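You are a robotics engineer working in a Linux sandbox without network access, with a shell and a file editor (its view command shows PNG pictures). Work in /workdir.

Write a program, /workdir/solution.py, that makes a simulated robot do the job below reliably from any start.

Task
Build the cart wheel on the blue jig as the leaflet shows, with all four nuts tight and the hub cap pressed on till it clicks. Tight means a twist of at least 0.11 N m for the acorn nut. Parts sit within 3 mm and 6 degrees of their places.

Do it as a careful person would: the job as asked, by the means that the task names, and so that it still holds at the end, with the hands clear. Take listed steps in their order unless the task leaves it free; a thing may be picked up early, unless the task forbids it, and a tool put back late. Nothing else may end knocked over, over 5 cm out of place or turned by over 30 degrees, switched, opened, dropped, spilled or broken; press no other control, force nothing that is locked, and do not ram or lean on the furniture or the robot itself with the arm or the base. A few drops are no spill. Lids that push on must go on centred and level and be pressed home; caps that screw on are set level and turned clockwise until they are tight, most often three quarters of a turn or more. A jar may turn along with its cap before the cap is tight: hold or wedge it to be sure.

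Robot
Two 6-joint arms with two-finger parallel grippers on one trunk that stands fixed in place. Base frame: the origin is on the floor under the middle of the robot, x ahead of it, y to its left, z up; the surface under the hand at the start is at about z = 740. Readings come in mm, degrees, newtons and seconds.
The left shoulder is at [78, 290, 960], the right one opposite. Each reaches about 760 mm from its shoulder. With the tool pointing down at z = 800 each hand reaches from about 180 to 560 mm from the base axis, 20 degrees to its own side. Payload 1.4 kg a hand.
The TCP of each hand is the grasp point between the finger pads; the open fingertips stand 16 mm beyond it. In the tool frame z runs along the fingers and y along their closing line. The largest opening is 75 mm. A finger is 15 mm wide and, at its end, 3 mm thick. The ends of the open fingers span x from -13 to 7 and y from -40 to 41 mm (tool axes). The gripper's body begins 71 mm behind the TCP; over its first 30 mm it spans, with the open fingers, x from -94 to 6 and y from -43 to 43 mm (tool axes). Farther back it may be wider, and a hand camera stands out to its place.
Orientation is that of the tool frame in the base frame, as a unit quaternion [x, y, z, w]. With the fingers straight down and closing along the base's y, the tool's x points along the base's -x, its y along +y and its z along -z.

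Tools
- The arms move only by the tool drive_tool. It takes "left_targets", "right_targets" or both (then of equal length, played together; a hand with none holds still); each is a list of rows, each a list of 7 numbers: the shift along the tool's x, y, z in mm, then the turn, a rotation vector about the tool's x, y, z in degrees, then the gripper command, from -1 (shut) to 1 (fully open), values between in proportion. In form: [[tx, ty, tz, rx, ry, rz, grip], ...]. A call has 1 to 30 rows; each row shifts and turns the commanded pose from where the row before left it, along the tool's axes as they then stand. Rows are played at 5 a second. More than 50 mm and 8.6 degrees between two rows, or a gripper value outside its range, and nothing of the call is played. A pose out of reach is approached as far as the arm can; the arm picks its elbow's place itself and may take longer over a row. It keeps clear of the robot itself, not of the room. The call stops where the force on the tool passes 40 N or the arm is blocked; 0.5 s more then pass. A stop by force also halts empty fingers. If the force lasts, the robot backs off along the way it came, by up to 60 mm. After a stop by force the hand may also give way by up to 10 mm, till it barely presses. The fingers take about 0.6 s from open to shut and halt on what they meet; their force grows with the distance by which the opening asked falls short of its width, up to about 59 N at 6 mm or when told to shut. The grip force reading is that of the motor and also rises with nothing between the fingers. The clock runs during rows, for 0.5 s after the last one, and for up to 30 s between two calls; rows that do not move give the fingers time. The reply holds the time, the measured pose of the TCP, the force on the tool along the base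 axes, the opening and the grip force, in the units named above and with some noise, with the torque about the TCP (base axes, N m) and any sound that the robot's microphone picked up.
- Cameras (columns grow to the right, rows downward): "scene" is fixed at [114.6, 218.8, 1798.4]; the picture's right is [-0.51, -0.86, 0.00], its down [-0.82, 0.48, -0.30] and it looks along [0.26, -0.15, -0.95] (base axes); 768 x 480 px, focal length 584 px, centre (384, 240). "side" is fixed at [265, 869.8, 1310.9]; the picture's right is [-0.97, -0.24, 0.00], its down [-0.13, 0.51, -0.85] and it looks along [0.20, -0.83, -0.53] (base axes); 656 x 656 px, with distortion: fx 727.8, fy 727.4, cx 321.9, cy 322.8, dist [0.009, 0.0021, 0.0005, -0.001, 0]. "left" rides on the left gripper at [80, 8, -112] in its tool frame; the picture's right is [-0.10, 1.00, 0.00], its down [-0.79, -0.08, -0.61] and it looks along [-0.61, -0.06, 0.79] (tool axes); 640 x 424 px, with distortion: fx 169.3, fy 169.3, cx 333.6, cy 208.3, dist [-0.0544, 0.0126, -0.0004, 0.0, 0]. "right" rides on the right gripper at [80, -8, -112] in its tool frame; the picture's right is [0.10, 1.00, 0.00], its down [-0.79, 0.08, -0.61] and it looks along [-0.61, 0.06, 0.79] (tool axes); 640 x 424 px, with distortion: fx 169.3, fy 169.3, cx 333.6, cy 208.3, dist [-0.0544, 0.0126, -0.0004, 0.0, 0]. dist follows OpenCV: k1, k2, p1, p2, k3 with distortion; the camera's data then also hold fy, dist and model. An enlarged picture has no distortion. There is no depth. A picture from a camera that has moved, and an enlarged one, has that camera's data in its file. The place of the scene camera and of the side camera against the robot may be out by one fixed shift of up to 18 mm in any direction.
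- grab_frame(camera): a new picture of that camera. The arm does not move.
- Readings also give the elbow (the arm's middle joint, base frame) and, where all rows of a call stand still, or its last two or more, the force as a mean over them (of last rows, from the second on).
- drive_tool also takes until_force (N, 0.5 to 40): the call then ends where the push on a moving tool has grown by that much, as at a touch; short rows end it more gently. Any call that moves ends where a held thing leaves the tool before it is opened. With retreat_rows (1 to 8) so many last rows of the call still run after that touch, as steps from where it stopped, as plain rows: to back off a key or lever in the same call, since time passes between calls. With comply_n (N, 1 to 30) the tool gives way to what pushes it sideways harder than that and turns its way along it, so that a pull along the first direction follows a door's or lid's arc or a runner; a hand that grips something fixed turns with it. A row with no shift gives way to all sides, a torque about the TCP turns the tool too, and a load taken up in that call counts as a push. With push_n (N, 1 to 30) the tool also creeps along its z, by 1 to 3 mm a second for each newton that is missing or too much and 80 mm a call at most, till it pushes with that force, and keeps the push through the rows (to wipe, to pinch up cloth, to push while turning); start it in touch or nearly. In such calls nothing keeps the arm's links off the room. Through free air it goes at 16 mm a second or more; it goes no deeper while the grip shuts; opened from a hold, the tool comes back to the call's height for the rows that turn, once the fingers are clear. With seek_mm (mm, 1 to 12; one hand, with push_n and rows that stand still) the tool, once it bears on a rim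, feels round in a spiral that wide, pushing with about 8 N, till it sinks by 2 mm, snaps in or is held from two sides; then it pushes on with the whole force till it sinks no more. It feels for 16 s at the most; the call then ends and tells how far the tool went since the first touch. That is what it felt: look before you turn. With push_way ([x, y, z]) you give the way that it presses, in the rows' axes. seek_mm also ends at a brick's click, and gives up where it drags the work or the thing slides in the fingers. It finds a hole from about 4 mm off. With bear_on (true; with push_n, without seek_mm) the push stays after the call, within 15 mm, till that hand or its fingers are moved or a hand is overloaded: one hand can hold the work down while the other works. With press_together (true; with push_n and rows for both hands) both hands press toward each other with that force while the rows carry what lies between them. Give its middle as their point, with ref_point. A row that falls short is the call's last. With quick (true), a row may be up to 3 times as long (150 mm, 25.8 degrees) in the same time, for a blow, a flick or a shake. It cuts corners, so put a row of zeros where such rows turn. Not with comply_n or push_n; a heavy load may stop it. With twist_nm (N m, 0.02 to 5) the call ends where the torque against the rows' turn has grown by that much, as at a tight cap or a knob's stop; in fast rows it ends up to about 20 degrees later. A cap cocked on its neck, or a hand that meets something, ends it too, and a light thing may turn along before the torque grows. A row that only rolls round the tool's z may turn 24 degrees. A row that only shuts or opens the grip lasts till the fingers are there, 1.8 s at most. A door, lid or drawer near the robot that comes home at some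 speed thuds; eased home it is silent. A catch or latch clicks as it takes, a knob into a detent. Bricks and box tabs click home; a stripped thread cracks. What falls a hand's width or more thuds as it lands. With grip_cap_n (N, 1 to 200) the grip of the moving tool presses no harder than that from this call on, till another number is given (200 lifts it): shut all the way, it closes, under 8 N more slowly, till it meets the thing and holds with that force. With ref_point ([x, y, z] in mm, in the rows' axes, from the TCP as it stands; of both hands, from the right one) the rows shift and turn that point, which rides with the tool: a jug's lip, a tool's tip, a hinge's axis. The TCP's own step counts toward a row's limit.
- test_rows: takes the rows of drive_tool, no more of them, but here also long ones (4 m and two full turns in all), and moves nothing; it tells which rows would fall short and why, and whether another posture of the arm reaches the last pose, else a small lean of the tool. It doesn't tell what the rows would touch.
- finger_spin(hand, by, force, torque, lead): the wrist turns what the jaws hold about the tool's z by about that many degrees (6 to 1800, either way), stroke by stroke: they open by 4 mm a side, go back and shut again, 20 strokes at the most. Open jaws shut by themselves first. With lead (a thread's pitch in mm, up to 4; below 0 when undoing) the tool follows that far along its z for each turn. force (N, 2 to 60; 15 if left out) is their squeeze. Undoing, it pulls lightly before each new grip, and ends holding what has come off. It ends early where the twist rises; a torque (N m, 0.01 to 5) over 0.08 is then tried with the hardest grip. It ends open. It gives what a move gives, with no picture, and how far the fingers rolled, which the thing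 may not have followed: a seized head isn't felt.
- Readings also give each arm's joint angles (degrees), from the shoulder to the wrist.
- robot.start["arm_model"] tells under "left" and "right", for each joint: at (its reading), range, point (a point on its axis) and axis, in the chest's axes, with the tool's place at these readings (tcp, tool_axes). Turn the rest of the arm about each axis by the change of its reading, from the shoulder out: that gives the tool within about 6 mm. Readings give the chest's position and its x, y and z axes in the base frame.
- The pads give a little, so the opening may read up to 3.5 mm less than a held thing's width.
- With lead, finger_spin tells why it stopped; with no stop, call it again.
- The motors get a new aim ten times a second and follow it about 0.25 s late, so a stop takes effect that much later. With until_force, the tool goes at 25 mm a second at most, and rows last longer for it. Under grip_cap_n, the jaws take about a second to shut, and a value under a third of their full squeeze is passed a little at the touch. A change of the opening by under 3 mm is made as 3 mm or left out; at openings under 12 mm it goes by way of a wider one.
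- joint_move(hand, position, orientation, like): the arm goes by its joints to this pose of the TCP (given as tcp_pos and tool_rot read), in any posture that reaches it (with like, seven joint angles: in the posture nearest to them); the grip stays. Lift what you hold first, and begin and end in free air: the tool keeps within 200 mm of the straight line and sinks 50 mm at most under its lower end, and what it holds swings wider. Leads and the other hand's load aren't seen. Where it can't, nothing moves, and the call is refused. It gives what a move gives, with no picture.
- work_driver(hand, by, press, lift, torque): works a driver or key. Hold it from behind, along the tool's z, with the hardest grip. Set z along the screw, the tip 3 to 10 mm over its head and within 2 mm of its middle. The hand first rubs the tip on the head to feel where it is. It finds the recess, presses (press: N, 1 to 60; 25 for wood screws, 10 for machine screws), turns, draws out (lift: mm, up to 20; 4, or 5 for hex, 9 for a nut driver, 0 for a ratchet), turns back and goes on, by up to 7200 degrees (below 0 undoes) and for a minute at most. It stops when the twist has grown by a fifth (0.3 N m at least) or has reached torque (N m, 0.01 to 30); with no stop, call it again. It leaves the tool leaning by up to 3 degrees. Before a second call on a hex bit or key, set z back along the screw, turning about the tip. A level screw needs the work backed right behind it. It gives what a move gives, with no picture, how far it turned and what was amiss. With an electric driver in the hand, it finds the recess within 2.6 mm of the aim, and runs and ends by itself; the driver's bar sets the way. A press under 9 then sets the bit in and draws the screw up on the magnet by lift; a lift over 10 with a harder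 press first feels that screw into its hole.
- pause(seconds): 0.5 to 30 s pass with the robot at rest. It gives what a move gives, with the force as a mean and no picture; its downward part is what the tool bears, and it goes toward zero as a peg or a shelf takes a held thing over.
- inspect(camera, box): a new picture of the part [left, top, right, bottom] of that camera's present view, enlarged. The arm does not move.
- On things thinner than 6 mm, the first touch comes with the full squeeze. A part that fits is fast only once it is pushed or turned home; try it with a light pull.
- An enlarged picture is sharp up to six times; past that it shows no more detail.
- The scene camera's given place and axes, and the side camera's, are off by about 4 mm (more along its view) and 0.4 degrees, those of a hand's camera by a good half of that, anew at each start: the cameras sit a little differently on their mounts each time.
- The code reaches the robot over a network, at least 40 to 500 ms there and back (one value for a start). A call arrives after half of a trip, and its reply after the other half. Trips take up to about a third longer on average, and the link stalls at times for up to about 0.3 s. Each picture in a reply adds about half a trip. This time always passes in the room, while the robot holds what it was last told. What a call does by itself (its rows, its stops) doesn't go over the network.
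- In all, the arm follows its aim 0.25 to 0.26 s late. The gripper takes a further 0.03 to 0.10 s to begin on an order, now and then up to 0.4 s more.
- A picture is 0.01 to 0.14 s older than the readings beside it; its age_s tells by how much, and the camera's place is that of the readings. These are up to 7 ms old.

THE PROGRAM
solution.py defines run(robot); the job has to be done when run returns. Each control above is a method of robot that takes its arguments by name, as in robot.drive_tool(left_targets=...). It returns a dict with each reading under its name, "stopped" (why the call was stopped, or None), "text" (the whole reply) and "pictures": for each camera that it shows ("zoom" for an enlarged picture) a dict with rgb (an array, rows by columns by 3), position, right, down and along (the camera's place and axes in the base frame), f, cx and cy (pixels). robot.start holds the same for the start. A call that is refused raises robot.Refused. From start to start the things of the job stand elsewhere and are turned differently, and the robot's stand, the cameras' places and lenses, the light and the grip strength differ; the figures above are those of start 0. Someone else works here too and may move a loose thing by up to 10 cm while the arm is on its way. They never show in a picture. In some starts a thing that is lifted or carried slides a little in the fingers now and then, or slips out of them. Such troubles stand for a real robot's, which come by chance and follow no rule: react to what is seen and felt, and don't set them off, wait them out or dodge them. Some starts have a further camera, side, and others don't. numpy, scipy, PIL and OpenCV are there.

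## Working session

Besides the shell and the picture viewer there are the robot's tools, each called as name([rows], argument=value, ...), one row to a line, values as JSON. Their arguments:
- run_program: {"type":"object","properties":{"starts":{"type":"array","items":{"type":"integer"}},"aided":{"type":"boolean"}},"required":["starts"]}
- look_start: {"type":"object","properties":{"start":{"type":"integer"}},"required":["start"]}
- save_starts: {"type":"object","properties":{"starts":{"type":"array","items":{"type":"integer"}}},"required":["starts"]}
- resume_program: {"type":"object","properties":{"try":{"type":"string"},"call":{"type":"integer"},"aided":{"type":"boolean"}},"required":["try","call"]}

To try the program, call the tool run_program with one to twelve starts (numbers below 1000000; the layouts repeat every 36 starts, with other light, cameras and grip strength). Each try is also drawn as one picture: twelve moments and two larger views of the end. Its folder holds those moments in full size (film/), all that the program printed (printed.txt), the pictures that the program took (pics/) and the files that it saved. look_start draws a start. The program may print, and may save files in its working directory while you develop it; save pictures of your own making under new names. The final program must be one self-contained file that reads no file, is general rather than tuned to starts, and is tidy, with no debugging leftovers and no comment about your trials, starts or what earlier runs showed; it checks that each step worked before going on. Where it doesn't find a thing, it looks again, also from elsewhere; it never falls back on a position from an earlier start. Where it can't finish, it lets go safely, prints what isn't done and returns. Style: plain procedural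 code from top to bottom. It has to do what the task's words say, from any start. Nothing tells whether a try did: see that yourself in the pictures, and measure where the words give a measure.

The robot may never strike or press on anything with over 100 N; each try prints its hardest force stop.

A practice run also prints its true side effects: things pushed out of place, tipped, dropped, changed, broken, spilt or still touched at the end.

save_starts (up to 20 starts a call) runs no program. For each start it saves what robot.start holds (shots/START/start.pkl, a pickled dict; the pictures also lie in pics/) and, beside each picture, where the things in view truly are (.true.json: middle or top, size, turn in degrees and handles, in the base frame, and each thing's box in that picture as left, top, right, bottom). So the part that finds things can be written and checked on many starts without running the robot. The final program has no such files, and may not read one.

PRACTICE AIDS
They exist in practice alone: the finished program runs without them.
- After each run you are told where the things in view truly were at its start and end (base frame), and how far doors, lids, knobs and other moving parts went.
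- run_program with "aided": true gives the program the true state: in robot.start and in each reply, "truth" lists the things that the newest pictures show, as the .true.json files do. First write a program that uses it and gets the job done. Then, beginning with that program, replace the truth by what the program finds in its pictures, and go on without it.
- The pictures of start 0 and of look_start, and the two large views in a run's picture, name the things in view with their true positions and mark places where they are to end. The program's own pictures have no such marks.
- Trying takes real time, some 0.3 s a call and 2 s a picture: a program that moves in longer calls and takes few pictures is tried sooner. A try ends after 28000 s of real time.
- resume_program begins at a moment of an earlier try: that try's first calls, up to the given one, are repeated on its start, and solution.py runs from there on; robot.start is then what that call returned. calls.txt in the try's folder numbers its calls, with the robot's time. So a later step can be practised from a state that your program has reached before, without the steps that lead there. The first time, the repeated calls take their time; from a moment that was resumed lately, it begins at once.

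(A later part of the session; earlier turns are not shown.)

```bash
cd /workdir; cat src/p8_place.py
```

```text
# ---------------------------------------------------------------- setting a part in

# height of the seat on the jig; heights over it at which the part meets its guide, and at which the fingers let it go
Seat = namedtuple('Seat', 'height entry release')
SEATS = {
    'bolt': Seat(35.9, 4.6, 0),
    'lower bearing': Seat(12.8, 59.5, 0),
    'spacer': Seat(24.8, 47.5, 0),
    'red rim half': Seat(10.7, 17, 0),
    'upper bearing': Seat(54, 18.3, 7),
    'tyre': Seat(14, 28.5, 13),
    'white rim half': Seat(44.3, 21.7, 11),
    'washer': Seat(47.3, 10.5, 3.5),
    'nut': Seat(50.3, 7.8, 7),
    'seal': Seat(66.6, 5.7, 0),
    'cap': Seat(48.1, 25.9, 11.9),
}
# a part is on its guide when it is this far under the entry, and this near to its axis
GUIDED = {'nut': (-0.5, 1.3), 'seal': (0.9, 1.6)}
# level faces of the wheel: what they belong to, what covers them, and their height and radii
FACES = [('jig', 'red rim half', (10, 15, 80)), ('red rim half', 'white rim half', (44.2, 24, 60)),
         ('tyre', None, (55.3, 72, 92)), ('white rim half', None, (47.3, 25, 52))]
WATCHES = [(-10, 200, 128), (-80, 200, 112), (30, 205, 155)]
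PITCH = 1.25
NUT_OPENING = 25
TIGHT = 0.35    # N m as read, of which the joints' friction takes up to half

# kind: radius and height at which the fingertips press on it, and their opening
PRESSES = {
    'upper bearing': (0, 12, 17),
    'tyre': (83, 41, 0),
    'white rim half': (65, 14.6, 0),
    'seal': (0, 7.8, 17),
    'cap': (0, 30.7, 8),
}


def adopt(view):
    """Takes the view's measured pose for that of its hand."""
    arm = arms[view['hand']]
    if min(norm(arm['q'] - q) for q, _, _ in arm['sightings']) > 10:
        record(view)
    arm['patch'] = view['pose'] @ inv(model_pose(view['hand'], arm['q'], arm['play']))


def watch(hand, place=WATCHES[0], way=travel):
    """Sets the hand's camera to look at the jig from the side."""
    spot = world['jig']['pose'][:3, 3] + np.multiply(place, [1, SIDE[hand], 1])
    target = within_reach(hand, spot, heading(hand, spot), 25)
    if norm(untwist(inv(target) @ hand_pose(hand))) > 20:
        way(hand, target, opening=0)


def against_built(views, fixed, point, reach, screens=()):
    """Measures the views' poses against fixed things, and adopts them; gives those views for which this has worked."""
    playing = [(thing, [0.3, 0.3, 0, 0, 0, 0.3]) for thing in fixed if thing['kind'] == 'white rim half']
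    unsure = views
    for wide in (reach, 14):
        for view in unsure:
            view['pose'] = hand_pose(view['hand'])
            align(view, fixed, point, wide, screens)
        if unsure:
            fit(views, fixed, [(view, [2, 2, 2, 0.5, 0.5, 0.5]) for view in views] + playing, screens)
            unsure = [view for view in views if view['match'] <= 0.42]
    if unsure: dbg('UNSURE', [(v['hand'], v['match'], v['count']) for v in views])  #D
    views = [view for view in views if view['match'] > 0.42]
    DEV['was'] = [untwist(inv(hand_pose(v['hand'])) @ v['pose'])[:3] for v in views]  #D
    for view in views:
        adopt(view)
    return views


def sight(part, reach=3):
    """Both cameras measure their hands and the part, held or not, against what is built."""
    fixed, size = [thing for thing in assembly() if thing is not part], KINDS[part['kind']].outer
    span = 2.2 * size + 110 if size > 50 else 150 if any(thing['kind'] == 'red rim half' for thing in fixed) else 115
    views = [view for view in (look(hand, apply(place_of(part), (0, 0, -3)), span) for hand in SIDE) if view]
    views, part['match'] = against_built(views, fixed, place_of(part)[:3, 3], reach, [part]), 0
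    if not views:
        return False
    before = part['pose']  #D
    found = (measure_held if part['holder'] else measure_built)(views, part, fixed)
    dbg('sight', DEV['fits'], [(t['kind'][:3], round(t['match'], 2), t['count']) for t in (*fixed, part) if t['count'] > 100 or t is part], untwist(inv(before) @ part['pose']), *DEV['was'])  #D
    return found


def sight_surely(part, reach, content):
    """Sights the part, and again from other places until content says that this will do."""
    found = sight(part, reach)
    for place in (*WATCHES[1:], WATCHES[0]):
        if found and content(part):
            break
        watch(OTHER[part['hand']], place, move)
        found = sight(part, 8)
    return found


def facing(part, seat, yaw):
    """The seat, turned so that the hand holds the part on it with that yaw."""
    return seat @ pose(rz(yaw - yaw_of(over(part, seat, 0))))


def swing_of(nut, seat):
    """The hand's first and last yaw in a stroke that turns the nut."""
    others = [thing for thing in assembly() if thing is not nut]
    return best_swing(np.array([merit(nut['holder'], over(nut, facing(nut, seat, yaw), 0), 26, others) for yaw in YAWS]))[1:]


def turned_seat(part, seat):
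    """The seat, turned to that one of its equal positions which suits the holding hand best."""
    kind, hand = part['kind'], part['holder']
    if kind == 'nut':
        return facing(part, seat, swing_of(part, seat)[0])
    seats = [seat @ pose(rz(yaw)) for yaw in range(0, 360, KINDS[kind].symmetry or 5)]
    return max(seats, key=lambda turned: merit(hand, over(part, turned, SEATS[kind].release), GRIPS[kind].width + 10, assembly())
               - 3 * out_of_sight(hand, over(part, turned, SEATS[kind].entry), apply(seat, (0, 0, SEATS[kind].entry))))


def out_of_sight(hand, target, point):
    """Whether the hub hides the point from the hand's camera."""
    hub = shape(tubes=[(0, 20, 0, 68)])
    point, eye = apply(inv(world['jig']['pose']), [point, (target @ arms[hand]['mount'])[:3, 3]])
    return hidden(point[None], eye, hub, 0)[0]


def over(part, seat, height):
    """The hand's pose that holds the part at that height over the seat."""
    return shift(z=height) @ seat @ inv(part['pose'])


def offset(part, seat):
    """Shift and turn of the part from its seat, in the world's axes."""
    place = place_of(part)
    return np.r_[place[:3, 3] - seat[:3, 3], untwist(place @ inv(seat))[3:]]


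def line_up(part, seat, entry):
    """Corrects the hand until the part would meet its guide, if the shoulder alone lowered it."""
    kind = part['kind']
    lean = 1.2 if KINDS[kind].outer > 50 else 2.5
    keyed = KINDS[kind].symmetry > 0 and kind != 'nut'
    allowed = np.array([0.7, 0.7, 1.5, lean, lean, 4 if not keyed else 2.2 if kind == 'bolt' else 0.8])
    for nudges in (3, 3, 2, 0):
        sight(part, 3)
        for count in range(nudges + 1):
            miss = offset(part, seat if keyed else seat @ pose(rz(yaw_of(place_of(part)) - yaw_of(seat))))
            gap = miss[2] - entry
            miss[:3] = *(miss[:3] + shoulder_way(part['holder'], place_of(part)[:3, 3])[0] * gap)[:2], gap - np.clip(gap, 2, 6)
            good = norm(miss / allowed) < 1.5
            if good or count == nudges:
                break
            nudge(part['holder'], -miss, part['pose'][:3, 3], allowed)
        dbg('   line', count, gap, miss)  #D
        if good and count == 0:
            return


def wiggle(part, seat, height, push, shake, turns=2):
    """Presses the part towards that height over its seat, with a small circling force to free it."""
    hand, point = part['holder'], place_of(part)[:3, 3]
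    arm, miss, step = arms[hand], offset(part, seat), np.zeros(6)
    wish = -np.r_[1.3 * miss[:2], np.clip(miss[2] - height, 0, 10), miss[3:]]
    rows = jacobian(hand, arm['q'], point)
    if push > 2 or turns == 1:
        step = np.linalg.solve(rows, wish * [0.3, 0.3, 1, 0.5, 0.5, 0])
    else:
        step[[1, 3, 4]] = np.linalg.solve(rows[:3, [1, 3, 4]], wish[:3])
    arm['side'] = np.eye(6)[1] + np.clip(step, -1, 1) * [0, 0, 1, 0, 0, 0]
    middle = arm['q'] + step + trail(hand, arm['side'])
    send(hand, [middle + bend(hand, point, rz(60 * k) @ [shake * share, 0, -push])
                for k, share in enumerate([0, 0.7, *[1] * (6 * turns - 3), 0.7, 0.4, 0])])


def on_guide(part):
    depth, slack = GUIDED.get(part['kind'], (2.5, 3))
    miss = offset(part, part['seat'])
    return miss[2] < SEATS[part['kind']].entry - depth and norm(miss[:2]) < slack


def enter(part):
    """Brings the part onto its guide, with another try wherever it comes to rest beside it."""
    hand, seat, entry = part['holder'], part['seat'], SEATS[part['kind']].entry
    for _ in range(6):
        move(hand, over(part, seat, entry + 5), pace=6, free=offset(part, seat)[2] > entry + 3)
        line_up(part, seat, entry)
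        sink(hand, place_of(part)[:3, 3], offset(part, seat)[2] - entry + (3.25 if part['kind'] == 'nut' else 4.75))
        for shake in (1, 2, 0):
            found = sight(part)
            dbg('   enter', offset(part, seat), arms[hand]['force'])  #D
            if found and on_guide(part):
                return
            if shake == 0 or norm(offset(part, seat)[:2]) > 2.6:
                break
            wiggle(part, seat, entry - 5, 2, shake)
    raise Trouble(f"the {part['kind']} does not go into its place")


def lead_down(part):
    """Leads the part down its guide as far as the fingers have room, pressing harder while it sticks."""
    seat, height, push = part['seat'], SEATS[part['kind']].release, 1
    while push < 34 and offset(part, seat)[2] > height + 0.8:
        before = offset(part, seat)[2]
        wiggle(part, seat, height - 2, push, 1, 1)
        stuck = before - offset(part, seat)[2] < 4
        if stuck or offset(part, seat)[2] < height + 0.8:
            sight(part)
        dbg('   lead', push, offset(part, seat), arms[part['holder']]['force'])  #D
        push += 3 * stuck


def let_go(part, slipped):
    """Opens the fingers and looks where the part has come to rest; False if that is not over its seat."""
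    guided = on_guide(part)
    open_hand(part)
    if norm(offset(part, part['seat'])[:2]) > 20:
        return False
    world['built'].append(part)
    found = sight_surely(part, 3, lambda _: seated(part) or part['match'] > 0.7)
    dbg('RESTS', part['kind'], offset(part, part['seat']), part['match'])  #D
    return part['match'] > 0.6 if slipped else found or guided


def grip_again(part):
    """Grips a part that rests short of its seat, as it was held before."""
    hand, kind, seat = part['hand'], part['kind'], part['seat']
    target = shift(*offset(part, seat)[:3]) @ seat @ inv(part['grip'])
    move(hand, shift(z=max(-miss_of(hand, target, CORNER)[2], 20)) @ target, target, pace=8, opening=GRIPS[kind].width + 12)
    sight(part)
    settle(hand, shift(*offset(part, seat)[:3]) @ seat @ inv(part['grip']), CORNER, (1.2, 1.2, 0.8, 2, 2, 2))
    close_on(hand, kind, hand_pose(hand))
    hold(hand, part, part['grip'])
    if not holds(hand, kind):
        raise Slip(f'the fingers have missed the {kind}')
    sight(part)


def press(part, spot, opening, force):
    """Presses on a spot of the part with the fingertips."""
    hand, goal = part['hand'], pose(at=spot)
    target = max((pose(pointing(yaw, tilt), spot) @ shift(*-CORNER) for yaw in YAWS for tilt in range(12, 50, 6)),
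                 key=lambda p: merit(hand, shift(z=3) @ p, opening, assembly()) + 3 * abs(p[2, 2]))
    tip = {'holder': hand, 'pose': inv(target) @ goal}
    move(hand, over(tip, goal, max(offset(tip, goal)[2], 20)), over(tip, goal, 8), pace=10, opening=opening)
    sight(part)
    settle(hand, over(tip, goal, 4), CORNER, (0.9, 0.9, 2, 3, 3, 5))
    sink(hand, spot, offset(tip, goal)[2] + 2)
    for push in np.linspace(0, force, 5)[1:]:
        wiggle(tip, goal, -3, push, 1, 1)
        dbg('   press', push, offset(tip, goal), arms[hand]['force'])  #D
        if part['kind'] == 'cap' and clicked():
            break
    relax(hand)
    move(hand, shift(z=30) @ hand_pose(hand), pace=8)
    sight_surely(part, 3, lambda _: seated(part) or part['match'] > 0.7)
    dbg('PRESSED', part['kind'], offset(part, part['seat']), part['match'])  #D


def clicked():
    return any('snap' in sound or 'click' in sound for sound in world['heard'])


def seated(part):
    miss = offset(part, part['seat'])
    return norm(miss[:2]) < 2.5 and miss[2] < (1 if part['kind'] in PRESSES else 1.4) and norm(miss[3:5]) < 4


def count_in(part):
    """A part that has been seen on its seat serves as a landmark from then on, unless it is covered."""
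    kind, seat = part['kind'], part['seat']
    slack = offset(part, seat)[:2] * (kind in ('tyre', 'white rim half', 'washer'))
    part['pose'] = shift(*slack) @ seat @ pose(rz(yaw_of(part['pose']) - yaw_of(seat)))
    part['shape'] = BUILT_SHAPES.get(kind, part['shape'])


def press_home(part):
    """Presses a part that has stopped short of its seat, on its highest side if it is wide or cocked."""
    for force in (20, 26, 30, 30):
        if seated(part) and (part['kind'] != 'cap' or clicked()):
            return
        radius, top, opening = PRESSES[part['kind']]
        if not radius and norm(offset(part, part['seat'])[3:5]) > 3:
            radius, opening = KINDS[part['kind']].outer - 4.5, 0
        spots = apply(part['pose'], corners(12, 2 * radius, top))
        press(part, spots[spots[:, 2].argmax()], opening, force)


def swing(hand, holding, first, last, step, push=0):
    """Turns the hand about a stud from one yaw to another; holding gives its pose for a yaw."""
    path = [joints_for(hand, holding(first + (last - first) * share)) for share in eased(int(abs(last - first) / step) + 2)]
    pressing = [bend(hand, apply(holding(first), CORNER), [0, 0, -push], q) for q in path]
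    follow(hand, path, extra=pressing, free=False, quick=step > 5)


def start_nut(nut):
    """Turns the nut onto its bolt until it holds against a light pull. Its seat turns with it."""
    hand, seat, entry = nut['holder'], nut['seat'], SEATS['nut'].entry
    first, last = swing_of(nut, seat)
    for _ in range(6):
        enter(nut)
        swing(hand, lambda yaw: over(nut, facing(nut, seat, yaw), entry - 1.5), first, last, 4, 2.5)
        relax(hand)
        move(hand, shift(z=8) @ hand_pose(hand), pace=3, free=False)
        found, miss = sight(nut), offset(nut, seat)
        dbg('   pulled', first, last, miss)  #D
        if found and miss[2] < entry + 0.8 and norm(miss[:2]) < 2:
            nut.update(seat=facing(nut, seat, yaw_of(hand_pose(hand))), started=True)
            return
    raise Trouble('a nut does not catch its thread')


def torque_on(hand, seat):
    """The torque with which the hand turns something clockwise about the seat, its joints' friction included."""
    arm = arms[hand]
    return (arm['moment'] + np.cross(hand_pose(hand)[:3, 3] - seat[:3, 3], arm['force']) / 1000)[2]


def stroke(hand, holding, seat, start, end, step):
    """Turns the gripped nut in steps. Tells whether it resisted: by its torque, or by prising the jaws apart."""
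    width = arms[hand]['width']
    yaws = np.linspace(start, end, max(int((start - end) / step + 0.7), 1) + 1)
    for first, last in zip(yaws, yaws[1:]):
        swing(hand, holding, first, last, 9 if step > 30 else 4)
        dbg('   stroke', first, yaw_of(hand_pose(hand)), arms[hand]['width'], arms[hand]['moment'][2], torque_on(hand, seat), miss_of(hand, holding(last), CORNER)[:3])  #D
        if torque_on(hand, seat) > TIGHT or arms[hand]['width'] > width + 0.8:
            return True
    return False


def plan_strokes(nut):
    """The hand that best turns the nut, its tilt, and its first and last yaw."""
    others, plans = [thing for thing in assembly() if thing is not nut], []
    for hand, tilt in itertools.product(SIDE, range(18, 55, 6)):
        grasps = [grasp_at('nut', nut['seat'], yaw, tilt, 0, 2) for yaw in YAWS]
        worth, *ends = best_swing(np.array([merit(hand, grasp, NUT_OPENING, others) for grasp in grasps]))
        plans.append((worth - 0.05 * tilt, hand, tilt, *ends))
    dbg('plan', max(plans))  #D
    return max(plans)[1:]


def tighten(nut):
    """Turns the nut down stroke by stroke, until it is seated and has resisted in two strokes running."""
    hand, tilt, first, last = plan_strokes(nut)
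    nut['hand'], seat = hand, nut['seat']
    height, flat = offset(nut, seat)[2], yaw_of(nut['pose']) + 30

    def holding(yaw):
        return grasp_at('nut', seat, yaw, tilt, 0, max(height, 0) + 1)
    watch(OTHER[hand])
    travel(hand, shift(z=30) @ holding(last), NUT_OPENING)
    unseen, resisted, astride = 360, False, False
    for _ in range(3000 // (first - last) + 10):
        start = first + 5 - (first + 5 - flat) % 60
        start += 60 * (start < last + 15)
        swing(hand, lambda yaw: shift(z=0 if astride else 30) @ holding(yaw), yaw_of(hand_pose(hand)), start, 9)
        if not astride:
            sight(nut, 6)
            move(hand, holding(start), pace=8)
        if (unseen > 300 or resisted or not astride) and sight(nut):
            height, unseen = (height + offset(nut, seat)[2]) / 2, 0
            dbg('   nut', height, offset(nut, seat), nut['match'])  #D
        settle(hand, holding(start), CORNER, (2.5, 2.5, 2, 3, 3, 6), 2)
        set_fingers(hand, 0, 3, grip_cap_n=GRIPS['nut'].squeeze)
        was, astride = resisted, holds(hand, 'nut')
        resisted = astride and stroke(hand, holding, seat, start, last, 7 if was else 20 if height < 0.9 else 120)
        if astride:
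            flat = yaw_of(hand_pose(hand))
            unseen, height = unseen + start - flat, height - (start - flat) * PITCH / 360
            nut['pose'] = seat @ pose(rz(flat - 30 - yaw_of(seat)), (0, 0, max(height, 0)))
        relax(hand, NUT_OPENING)
        done = was and resisted and height < 1
        astride = astride and norm(miss_of(hand, holding(flat), CORNER)[:2]) < 6
        if done or not astride:
            dbg('   lifted', done)  #D
            move(hand, shift(z=30) @ hand_pose(hand), pace=8)
        if done:
            return
    raise Trouble('a nut does not get tight')


def carry(part):
    """Holds a part that has been taken over its seat, the other hand watching."""
    kind, hand = part['kind'], part['holder']
    watch(OTHER[hand])
    part['seat'] = turned_seat(part, part['seat'])
    travel(hand, over(part, part['seat'], max(SEATS[kind].entry + 18, PIN_TOP + 12 - SEATS[kind].height)))
    if not sight_surely(part, 8, lambda _: True):
        raise Trouble(f'the {kind} is not to be seen in the fingers')
    if joint_room(hand, over(part, part['seat'], SEATS[kind].entry)) < -3:
        raise Trouble(f'the {kind} lies askew in the fingers')


def bring(part):
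    """Brings a part onto its guide and down it; False if it has ended somewhere else."""
    try:
        if 'grip' in part:
            grip_again(part)
        elif take(part):
            carry(part)
        else:
            return False
        if part['kind'] == 'nut':
            start_nut(part)
        else:
            if not on_guide(part):
                enter(part)
            lead_down(part)
        return let_go(part, False)
    except Slip as slip:
        print(slip)
        dbg('SLIP', place_of(part)[:3, 3])  #D
        return let_go(part, True)
    except Trouble as trouble:
        if not part['holder']:
            raise
        print(trouble)
        dbg('PUT BACK', trouble)  #D
        put_back(part)
        return False


def lying_near(views, kind, middle, spots):
    """The part of that kind that best fits the views, if it stood on one of the spots round the middle."""
    thing = thing_of(kind, shift(*middle))
    thing['pose'] = best_shift(views, [thing], spots - middle, assembly())[0] @ thing['pose']
    locate(views, thing, 2, assembly(), rise=2)
    return {**thing, 'pose': stood(thing, middle[2])}


def find_on_wheel(kind):
    """Looks for a small part that has fallen onto a level face of what is built."""
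    built, jig = [thing['kind'] for thing in [world['jig'], *world['built']]], world['jig']['pose']
    faces = [face for owner, cover, face in FACES if owner in built and cover not in built]
    hub, studs = apply(jig, (0, 0, 45)), apply(jig, [(*stud, 0) for stud in STUDS])
    for place in WATCHES:
        if kind not in missing() or KINDS[kind].outer > 25:
            return
        for hand in SIDE:
            watch(hand, place)
        views = against_built([view for view in (look(hand, hub, 280) for hand in SIDE) if view], assembly(), hub, 8)
        trials = []
        for height, inner, outer in faces if views else ():
            spots = level_grid(outer, 1.5)
            spots = apply(jig, spots[(inner < norm(spots, axis=1)) & (norm(spots, axis=1) < outer)] + [0, 0, height])
            trials += [lying_near(views, kind, middle, spots[norm(spots - middle, axis=1) < outer / 2])
                       for middle in apply(jig, corners(8, inner + outer, height))]
        dbg('on wheel', [(t['pose'][:3, 3].round(), round(t['match'], 2), t['count']) for t in trials if t['match'] > 0.5])  #D
        for thing in sorted(trials, key=lambda trial: -trial['match']):
            if thing['match'] > 0.7 and thing['count'] > 25 and norm((studs - thing['pose'][:3, 3])[:, :2], axis=1).min() > 9:
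                note(thing)


def search(kind, near):
    """Looks for a missing part on the table and on the wheel, beginning near a place."""
    if norm(near[:2] - world['jig']['pose'][:2, 3]) < 100:
        find_on_wheel(kind)
    survey(near, kind)


def seat_of(kind, stud):
    return world['jig']['pose'] @ pose(rz(30 if kind == 'bolt' else 0), (*stud, SEATS[kind].height))


def next_part(kind, stud):
    """A loose part of that kind, with its seat: one that lies on the wheel, or else the nearest."""
    for _ in range(3):
        parts = [thing for thing in world['loose'] if thing['kind'] == kind]
        if parts:
            part = min(parts, key=lambda thing: (thing['pose'][2, 3] < TABLE + 30, thing['pose'][0, 3]))
            part['seat'] = seat_of(kind, stud)
            return part
        search(kind, world['jig']['pose'][:3, 3])
    raise Trouble(f'no {kind} was found')


def build_in(kind, stud):
    """Builds one part in, and does again what has not worked."""
    part, world['heard'] = None, []
    for _ in range(8):
        part = part or next_part(kind, stud)
        if not bring(part):
            forget(part)
            search(kind, part['pose'][:3, 3])
            part = None
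            continue
        if kind in PRESSES:
            press_home(part)
        if part.get('started'):
            tighten(part)
        if seated(part):
            count_in(part)
            return
    raise Trouble(f'the {kind} does not get onto its seat')


def fetch_washers():
    """Lays those washers on the open table which the wheel, once built, would put out of reach."""
    wheel = [thing_of(kind, seat_of(kind, (0, 0))) for kind in ('tyre', 'white rim half', 'upper bearing')]
    spots = {}
    for _ in range(7):
        washers = [thing for thing in world['loose'] if thing['kind'] == 'washer']
        for washer in washers:
            washer['seat'] = seat_of('washer', STUDS[0])
        shut_in = [washer for washer in washers if best_grasp(washer, wheel)[0] < best_grasp(washer, [])[0] - 3]
        if not shut_in:
            return
        washer = shut_in[0]
        hand = best_grasp(washer, everything())[1]
        spots[hand] = spots.get(hand) or bare_table(hand)
        try:
            if take(washer):
                washer['home'] = free_place(washer, spots.get(washer['holder'], ()))
                dbg('ASIDE', washer['home'][:3, 3], len(spots[hand]))  #D
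                put_back(washer)
        except Slip:
            open_hand(washer)
        forget(washer)
        survey(washer['pose'][:3, 3], 'washer')


# ---------------------------------------------------------------- the job

MIDST = [(0, 0)]
LEAFLET = [(kind, stud) for kind, studs in (
    ('bolt', STUDS), ('lower bearing', MIDST), ('spacer', MIDST), ('red rim half', MIDST), ('upper bearing', MIDST),
    ('tyre', MIDST), ('white rim half', MIDST), ('washer', STUDS), ('nut', STUDS), ('seal', MIDST), ('cap', MIDST),
) for stud in studs]


def clear_away():
    """Sets down what is still held, and takes both hands out of the way."""
    for hand, arm in arms.items():
        if arm['held']:
            put_back(arm['held'])
        elif arm['width'] < 45 and hand_pose(hand)[2, 3] < TABLE + 100:
            relax(hand, arm['width'] + 8)
    for hand in SIDE:
        park(hand)


def run(robot):
    steps = list(LEAFLET)
    wake(robot)
    try:
        get_ready()
        survey()
        find_rail()
        fetch_washers()
        while steps:
            build_in(*steps[0])
            steps.pop(0)
    except (Trouble, robot.Refused) as trouble:
        print(f'Stopped: {trouble}.')
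    try:
        clear_away()
    except (Trouble, robot.Refused) as trouble:
        print(f'The hands are not clear: {trouble}.')
    print('Not done: ' + ', '.join(kind for kind, _ in steps) if steps else 'The wheel is built.')
```

```bash
cd /workdir; cat src/p1_geom.py src/p2_arm.py
```

```text
"""Builds the cart wheel on the blue jig. Lengths are in mm, angles in degrees, forces in N."""
import itertools
from collections import namedtuple
from contextlib import suppress

import cv2
import numpy as np
from numpy.linalg import inv, norm
from scipy.linalg import block_diag
from scipy.spatial import ConvexHull
from scipy.spatial.transform import Rotation

cv2.setNumThreads(1)

TABLE = 740.0
SIDE = {'left': 1, 'right': -1}
OTHER = {'left': 'right', 'right': 'left'}
RAD = np.pi / 180

world = {}      # the robot, the jig, the loose parts and the parts that are built in
arms = {}       # what is known of each arm


class Trouble(Exception):
    """A step that cannot be finished."""


class Slip(Trouble):
    """A held part has left the fingers."""


# ---------------------------------------------------------------- geometry

def rx(a):
    c, s = np.cos(a * RAD), np.sin(a * RAD)
    return np.array([[1, 0, 0], [0, c, -s], [0, s, c]])


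def ry(a):
    c, s = np.cos(a * RAD), np.sin(a * RAD)
    return np.array([[c, 0, s], [0, 1, 0], [-s, 0, c]])


def rz(a):
    c, s = np.cos(a * RAD), np.sin(a * RAD)
    return np.array([[c, -s, 0], [s, c, 0], [0, 0, 1]])


def pose(rot=None, at=(0, 0, 0)):
    out = np.eye(4)
    out[:3, 3] = at
    if rot is not None:
        out[:3, :3] = rot
    return out


def shift(x=0.0, y=0.0, z=0.0):
    return pose(at=(x, y, z))


def apply(frame, points):
    return np.asarray(points, float) @ frame[:3, :3].T + frame[:3, 3]


def twist(six):
    return pose(Rotation.from_rotvec(six[3:], degrees=True).as_matrix(), six[:3])


def untwist(frame):
    return np.r_[frame[:3, 3], Rotation.from_matrix(frame[:3, :3]).as_rotvec(degrees=True)]


def unit(v):
    return v / (norm(v, axis=-1, keepdims=True) + 1e-12)


def wrap(angle, period=360.0):
    return (angle + period / 2) % period - period / 2


def yaw_of(frame):
    """Turn about the vertical, for upright parts and for hands whose closing line is level."""
    return np.arctan2(-frame[0, 1], frame[1, 1]) / RAD


def pointing(yaw, tilt):
    """Fingers down, their tips leaning by tilt towards the heading yaw."""
    return rz(yaw) @ ry(180 - tilt)


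def blend(a, b, share):
    step = untwist(inv(a) @ b)
    return a @ twist(step * share)


# ---------------------------------------------------------------- the arms

LOWEST = np.array([-140, -80, 26, -83, 8, -110.0])
HIGHEST = np.array([165, 112, 168, 83, 172, 110.0])
FRICTION = np.array([0.5, 1.7, 0.9, 0.9, 0.7, 0.75])        # how far each joint trails its aim
SCATTER = np.array([0.1, 0.22, 0.3, 0.2, 0.16, 0.2])        # how well each joint makes a small step
STIFFNESS = np.array([80, 80, 80, 10, 10, 10.0]) * RAD      # N m for each degree
ERROR_SIZES = np.r_[30, 30, 6, 0.02, 0.02, 4, [3] * 6, [3] * 6, [0.2] * 6, [1.0] * 6]
MIDDLE = np.array([30, 45, 70, 40, 90, 0.0])


def links(hand, q):
    """The frames of the six joints and of the tool, as the motors read them."""
    s = SIDE[hand]
    steps = [pose(rz(-s * q[0]), (60, 300 * s, 960)), pose(ry(q[1]), (20, 0, 0)), pose(ry(q[2]), (0, 0, 264)),
             pose(ry(q[3]), (-60, 0, 245)), pose(rx(-s * (q[4] - 90)), (0, 0, 74)), pose(rz(-s * q[5])),
             shift(44, 0, 166.3)]
    return list(itertools.accumulate(steps, np.matmul))


def jacobian(hand, q, point):
    """Shift of the point and turn of the tool for one degree of each joint."""
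    f, s = links(hand, q), SIDE[hand]
    axes = np.array([-s * f[0][:3, 2], f[1][:3, 1], f[2][:3, 1], f[3][:3, 1], -s * f[4][:3, 0], -s * f[5][:3, 2]])
    levers = point - np.array([frame[:3, 3] for frame in f[:6]])
    return np.vstack([np.cross(axes, levers).T * RAD, axes.T])


def solve_joints(hand, tool):
    s, rot = SIDE[hand], tool[:3, :3]
    wrist = tool[:3, 3] - rot @ [44, 0, 166.3] - [60, 300 * s, 960]
    swing = np.arctan2(wrist[1], wrist[0]) / RAD
    rot = rz(-swing) @ rot
    pitch, side = np.arctan2(rot[0, 2], rot[2, 2]) / RAD % 360, -np.arcsin(rot[1, 2]) / RAD
    rot = rx(-side) @ ry(-pitch) @ rot
    out, up = norm(wrist[:2]) - 20 - 74 * np.sin(pitch * RAD), wrist[2] - 74 * np.cos(pitch * RAD)
    upper, fore = 264, np.hypot(60, 245)
    bend = np.arccos(np.clip((out ** 2 + up ** 2 - upper ** 2 - fore ** 2) / (2 * upper * fore), -1, 1))
    shoulder = (np.arctan2(out, up) - np.arctan2(fore * np.sin(bend), upper + fore * np.cos(bend))) / RAD
    elbow = (bend + np.arctan2(60, 245)) / RAD
    roll = np.arctan2(rot[1, 0], rot[0, 0]) / RAD
    return np.array([-s * swing, shoulder, elbow, pitch - shoulder - elbow, 90 - s * side, -s * roll])


def error_terms(hand, q, play):
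    """The arm's errors: of its foot, of its joints (zero, play, scale) and of its hand."""
    e = arms[hand]['errors']
    return twist(e[:6]), e[6:12] - e[18:24] * play + e[24:] * (q - MIDDLE) / 100, twist(e[12:18])


def model_pose(hand, q, play):
    foot, joints, palm = error_terms(hand, q, play)
    return foot @ links(hand, q + joints)[-1] @ palm


def hand_pose(hand):
    """Where the fingers truly are, as far as known."""
    arm = arms[hand]
    return arm['patch'] @ model_pose(hand, arm['q'], arm['play'])


def joints_for(hand, target):
    arm = arms[hand]
    foot, _, palm = error_terms(hand, MIDDLE, 0)
    q = solve_joints(hand, inv(arm['patch'] @ foot) @ target @ inv(palm))
    return q - error_terms(hand, q, arm['play'])[1]


def joint_room(hand, target):
    q = joints_for(hand, target)
    return min((q - LOWEST).min(), (HIGHEST - q).min())


def fit_errors(hand):
    """Fits the arm's errors to all poses that its camera has measured against the jig."""
    arm = arms[hand]
    spread = np.array([0.4, 0.4, 0.4, 0.12, 0.12, 0.12])
    for _ in range(4):
        normal, right = np.diag(ERROR_SIZES ** -2.0), -arm['errors'] / ERROR_SIZES ** 2
        for q, play, seen in arm['sightings']:
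            foot, joints, _ = error_terms(hand, q, play)
            here = model_pose(hand, q, play)
            miss = untwist(inv(here) @ world['jig']['pose'] @ seen) / spread
            local = np.kron(np.eye(2), here[:3, :3].T)
            by_foot = np.eye(6)
            by_foot[:3, 3:] = np.cross(np.eye(3), here[:3, 3] - foot[:3, 3]).T * RAD
            by_joint = (local @ np.kron(np.eye(2), foot[:3, :3])
                        @ jacobian(hand, q + joints, apply(inv(foot), here[:3, 3])))
            rows = np.hstack([local @ by_foot, by_joint, np.eye(6), -by_joint * play, by_joint * (q - MIDDLE) / 100])
            rows /= spread[:, None]
            weight = 1 / (1 + miss @ miss / 30)
            normal += weight * rows.T @ rows
            right += weight * rows.T @ miss
        arm['errors'] = arm['errors'] + np.linalg.solve(normal, right)


def read_tool(reply, hand):
    return pose(Rotation.from_quat(reply[hand + '_tool_rot']).as_matrix(), reply[hand + '_tcp_pos'])


def read_joints(reply, hand):
    """The joint readings, with their rounding made good from the tool's pose."""
    q, tool = np.array(reply[hand + '_joint angles'])[[0, 1, 3, 4, 5, 6]], read_tool(reply, hand)
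    here = links(hand, q)[-1]
    rows = jacobian(hand, q, here[:3, 3])
    miss = np.r_[tool[:3, 3] - here[:3, 3], untwist(tool @ inv(here))[3:]]
    return q + np.linalg.solve(rows.T @ rows + np.eye(6), rows.T @ miss)


def take_readings(reply):
    for hand, arm in arms.items():
        q = read_joints(reply, hand)
        arm['play'], arm['q'] = np.clip(arm['play'] + (q - arm['q']) / 0.17, -1, 1), q
        arm['width'] = reply[hand + '_grip_width']
        arm['force'] = np.array(reply[hand + '_wrist_force'])
        arm['moment'] = np.array(reply[hand + '_moment'])


def rows_between(a, b, opening, quick):
    step = untwist(inv(a) @ b)
    n = int(max(norm(step[:3]) / 48, norm(step[3:]) / 8.3) / (3 if quick else 1)) + 1
    stops = [blend(a, b, i / n) for i in range(n + 1)]
    return [[*map(float, untwist(inv(p) @ r)), float(opening / 37.5 - 1)] for p, r in zip(stops, stops[1:])]


def regain(hand):
    """After rows that fell short, brings the arm to a known aim close to where it is."""
    arm, robot = arms[hand], world['robot']
    for lift in (0, 15, 40, 80):
        tool = shift(lift / 2, lift / 2 * SIDE[hand], lift) @ links(hand, arm['q'])[-1]
        q = solve_joints(hand, tool)
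        try:
            take_readings(robot.joint_move(hand=hand, position=tool[:3, 3].tolist(), like=np.insert(q, 2, 0).tolist(),
                                           orientation=Rotation.from_matrix(tool[:3, :3]).as_quat().tolist()))
        except robot.Refused:
            continue
        arm['aim'], arm['side'] = q, np.zeros(6)
        return
    raise Trouble(f'the {hand} arm is stuck')


def send(hand, aims, opening=None, **options):
    """Plays joint aims, one a row. The opening is one value or one for each aim."""
    arm = arms[hand]
    openings = np.broadcast_to(arm['opening'] if opening is None else opening, len(aims))
    tools = [links(hand, q)[-1] for q in [arm['aim'], *aims]]
    rows = [row for a, b, o in zip(tools, tools[1:], openings) for row in rows_between(a, b, o, options.get('quick'))]
    arm['aim'], arm['opening'] = aims[-1], openings[-1]
    for first in range(0, len(rows), 30):
        reply = world['robot'].drive_tool(**{hand + '_targets': rows[first:first + 30]}, **options)
        take_readings(reply)
        world['heard'] += [line for line in reply['text'].splitlines() if line.startswith('heard')]
        if reply['stopped']:
            arm['aim'], arm['side'] = arm['q'], np.zeros(6)
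            break
        if 'out of reach' in reply['text']:
            regain(hand)
            break
    if arm['held']:
        kind = arm['held']['kind']
        if 'left the tool' in str(reply['stopped']) or arm['width'] < GRIPS[kind].width - (8 if kind in SLANTS else 5):
            raise Slip(f'the {kind} has slipped out of the fingers')


def bend(hand, point, force, q=None):
    """How far the aims must lie beyond the joints for a point of the hand to press with that force."""
    return jacobian(hand, arms[hand]['q'] if q is None else q, point)[:3].T @ force / RAD / 1000 / STIFFNESS


def burden(hand):
    """How far the aims must lead to carry what the hand holds."""
    held = arms[hand]['held']
    return bend(hand, place_of(held)[:3, 3], [0, 0, WEIGHTS.get(held['kind'], 0)]) if held else np.zeros(6)


def trail(hand, side):
    """How far the aims must lead for the joints to move to these sides."""
    back, forth = arms[hand]['lead']
    return (forth + back) / 2 + side * (forth - back) / 2 + burden(hand)


def learn_trail(hand, slid, rate):
    """Joints that have just slid to rest show how far they trail."""
    arm = arms[hand]
    behind = arm['aim'] - arm['q'] - burden(hand)
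    for j in np.flatnonzero(slid):
        way, side = int(arm['side'][j] > 0), arm['side'][j]
        found = np.clip(behind[j], side * FRICTION[j] - 2.5, side * FRICTION[j] + 2.5)
        arm['lead'][[way, 1 - way], j] += rate * (found - arm['lead'][way, j]) * np.array([1, 0.4])


def follow(hand, path, opening=None, extra=0.0, free=True, **options):
    """Takes the joints along a path, their aims leading by what friction takes, plus extra."""
    arm = arms[hand]
    aims, turned_at, run = [], arm['q'].copy(), np.zeros(6)
    for q, more in zip(path, np.broadcast_to(extra, (len(path), 6))):
        going = abs(q - turned_at) > 0.12
        side = np.where(going, np.sign(q - turned_at), arm['side'])
        run = run * (side == arm['side']) + going * abs(q - turned_at)
        arm['side'], turned_at = side, np.where(going, q, turned_at)
        aims.append(q + trail(hand, arm['side']) + more)
    send(hand, aims, opening, **options)
    if free:
        learn_trail(hand, run > 0.7, 0.4)


def eased(n):
    return (1 - np.cos(np.arange(1, n + 1) * np.pi / n)) / 2


def line_to(hand, start, end, pace):
    """Joint path of a straight, eased move; pace is the mean step of a row."""
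    step = untwist(inv(start) @ end)
    n = int(max(norm(step[:3]) / pace, norm(step[3:]) / min(5, pace / 3))) + 2
    path = [joints_for(hand, blend(start, end, share)) for share in eased(n)]
    return [np.clip(q, LOWEST - [0, 0, 8, 3, 3, 4], HIGHEST + 3) for q in path]


def move(hand, *targets, pace=25, opening=None, free=True):
    stops = [hand_pose(hand), *targets]
    path = [q for a, b in zip(stops, stops[1:]) for q in line_to(hand, a, b, pace)]
    follow(hand, path + path[-1:], opening, free=free)


def miss_of(hand, target, point):
    """Shift of a point of the hand, and turn, that would bring the hand to the target."""
    here = hand_pose(hand)
    return np.r_[apply(target, point) - apply(here, point), untwist(target @ inv(here))[3:]]


def nudge(hand, miss, point, allowed):
    """One small correction, by those joints that promise to leave the least of the miss."""
    arm = arms[hand]
    rows = jacobian(hand, arm['q'], apply(hand_pose(hand), point)) / allowed[:, None]
    miss = miss / allowed
    best = (np.inf,)
    for chosen in itertools.product((False, True), repeat=6):
        chosen = np.array(chosen)
        if chosen.any():
            part = rows[:, chosen]
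            step = np.linalg.solve(part.T @ part + 0.01 * np.eye(chosen.sum()), part.T @ miss)
            cost = norm(miss - part @ step) ** 2 + 0.5 * norm(part * SCATTER[chosen]) ** 2
            if cost < best[0]:
                best = (cost, chosen, step)
    _, chosen, step = best
    before, goal = arm['q'], arm['q'].copy()
    goal[chosen] += step
    arm['side'][chosen] = np.sign(step)
    aim = goal + trail(hand, arm['side'] * chosen)
    send(hand, [aim, aim])
    arm['asked'] = goal - before  #D
    learn_trail(hand, chosen & ((abs(arm['q'] - before) > 0.22) | (abs(goal - before) > 0.45)), 0.4)


def settle(hand, target, point=(0, 0, 0), allowed=(1, 1, 1, 1.5, 1.5, 1.5), tries=6):
    """Corrects the hand's pose until each part of its miss is about within what is allowed."""
    allowed = np.array(allowed, float)
    for _ in range(tries):
        miss = miss_of(hand, target, point)
        if norm(miss / allowed) < 1.3:
            return True
        nudge(hand, miss, point, allowed)
    return norm(miss_of(hand, target, point) / allowed) < 1.3


def set_fingers(hand, opening, rows=3, **options):
    send(hand, [arms[hand]['aim']] * rows, opening, **options)


def relax(hand, opening=None):
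    """Takes the strain out of the joints, and then sets the fingers."""
    arm = arms[hand]
    arm['side'] = np.zeros(6)
    rest = arm['q'] + trail(hand, arm['side'])
    send(hand, [rest] * 5, [arm['opening']] * 2 + [arm['opening'] if opening is None else opening] * 3)


def shoulder_way(hand, point):
    """The point's shift for each mm that the shoulder alone lowers it, and the joints' turn for that."""
    column = jacobian(hand, arms[hand]['q'], point)[:3, 1]
    return column / -column[2], np.eye(6)[1] / -column[2]


def sink(hand, point, depth):
    """Lowers the point by the shoulder alone, the other joints resting."""
    arm = arms[hand]
    arm['side'] = np.eye(6)[1]
    first, step = arm['q'] + trail(hand, arm['side']), shoulder_way(hand, point)[1] * depth
    send(hand, [first + step * share for share in (0, 0.25, 0.5, 0.75, 1, 1)])
```

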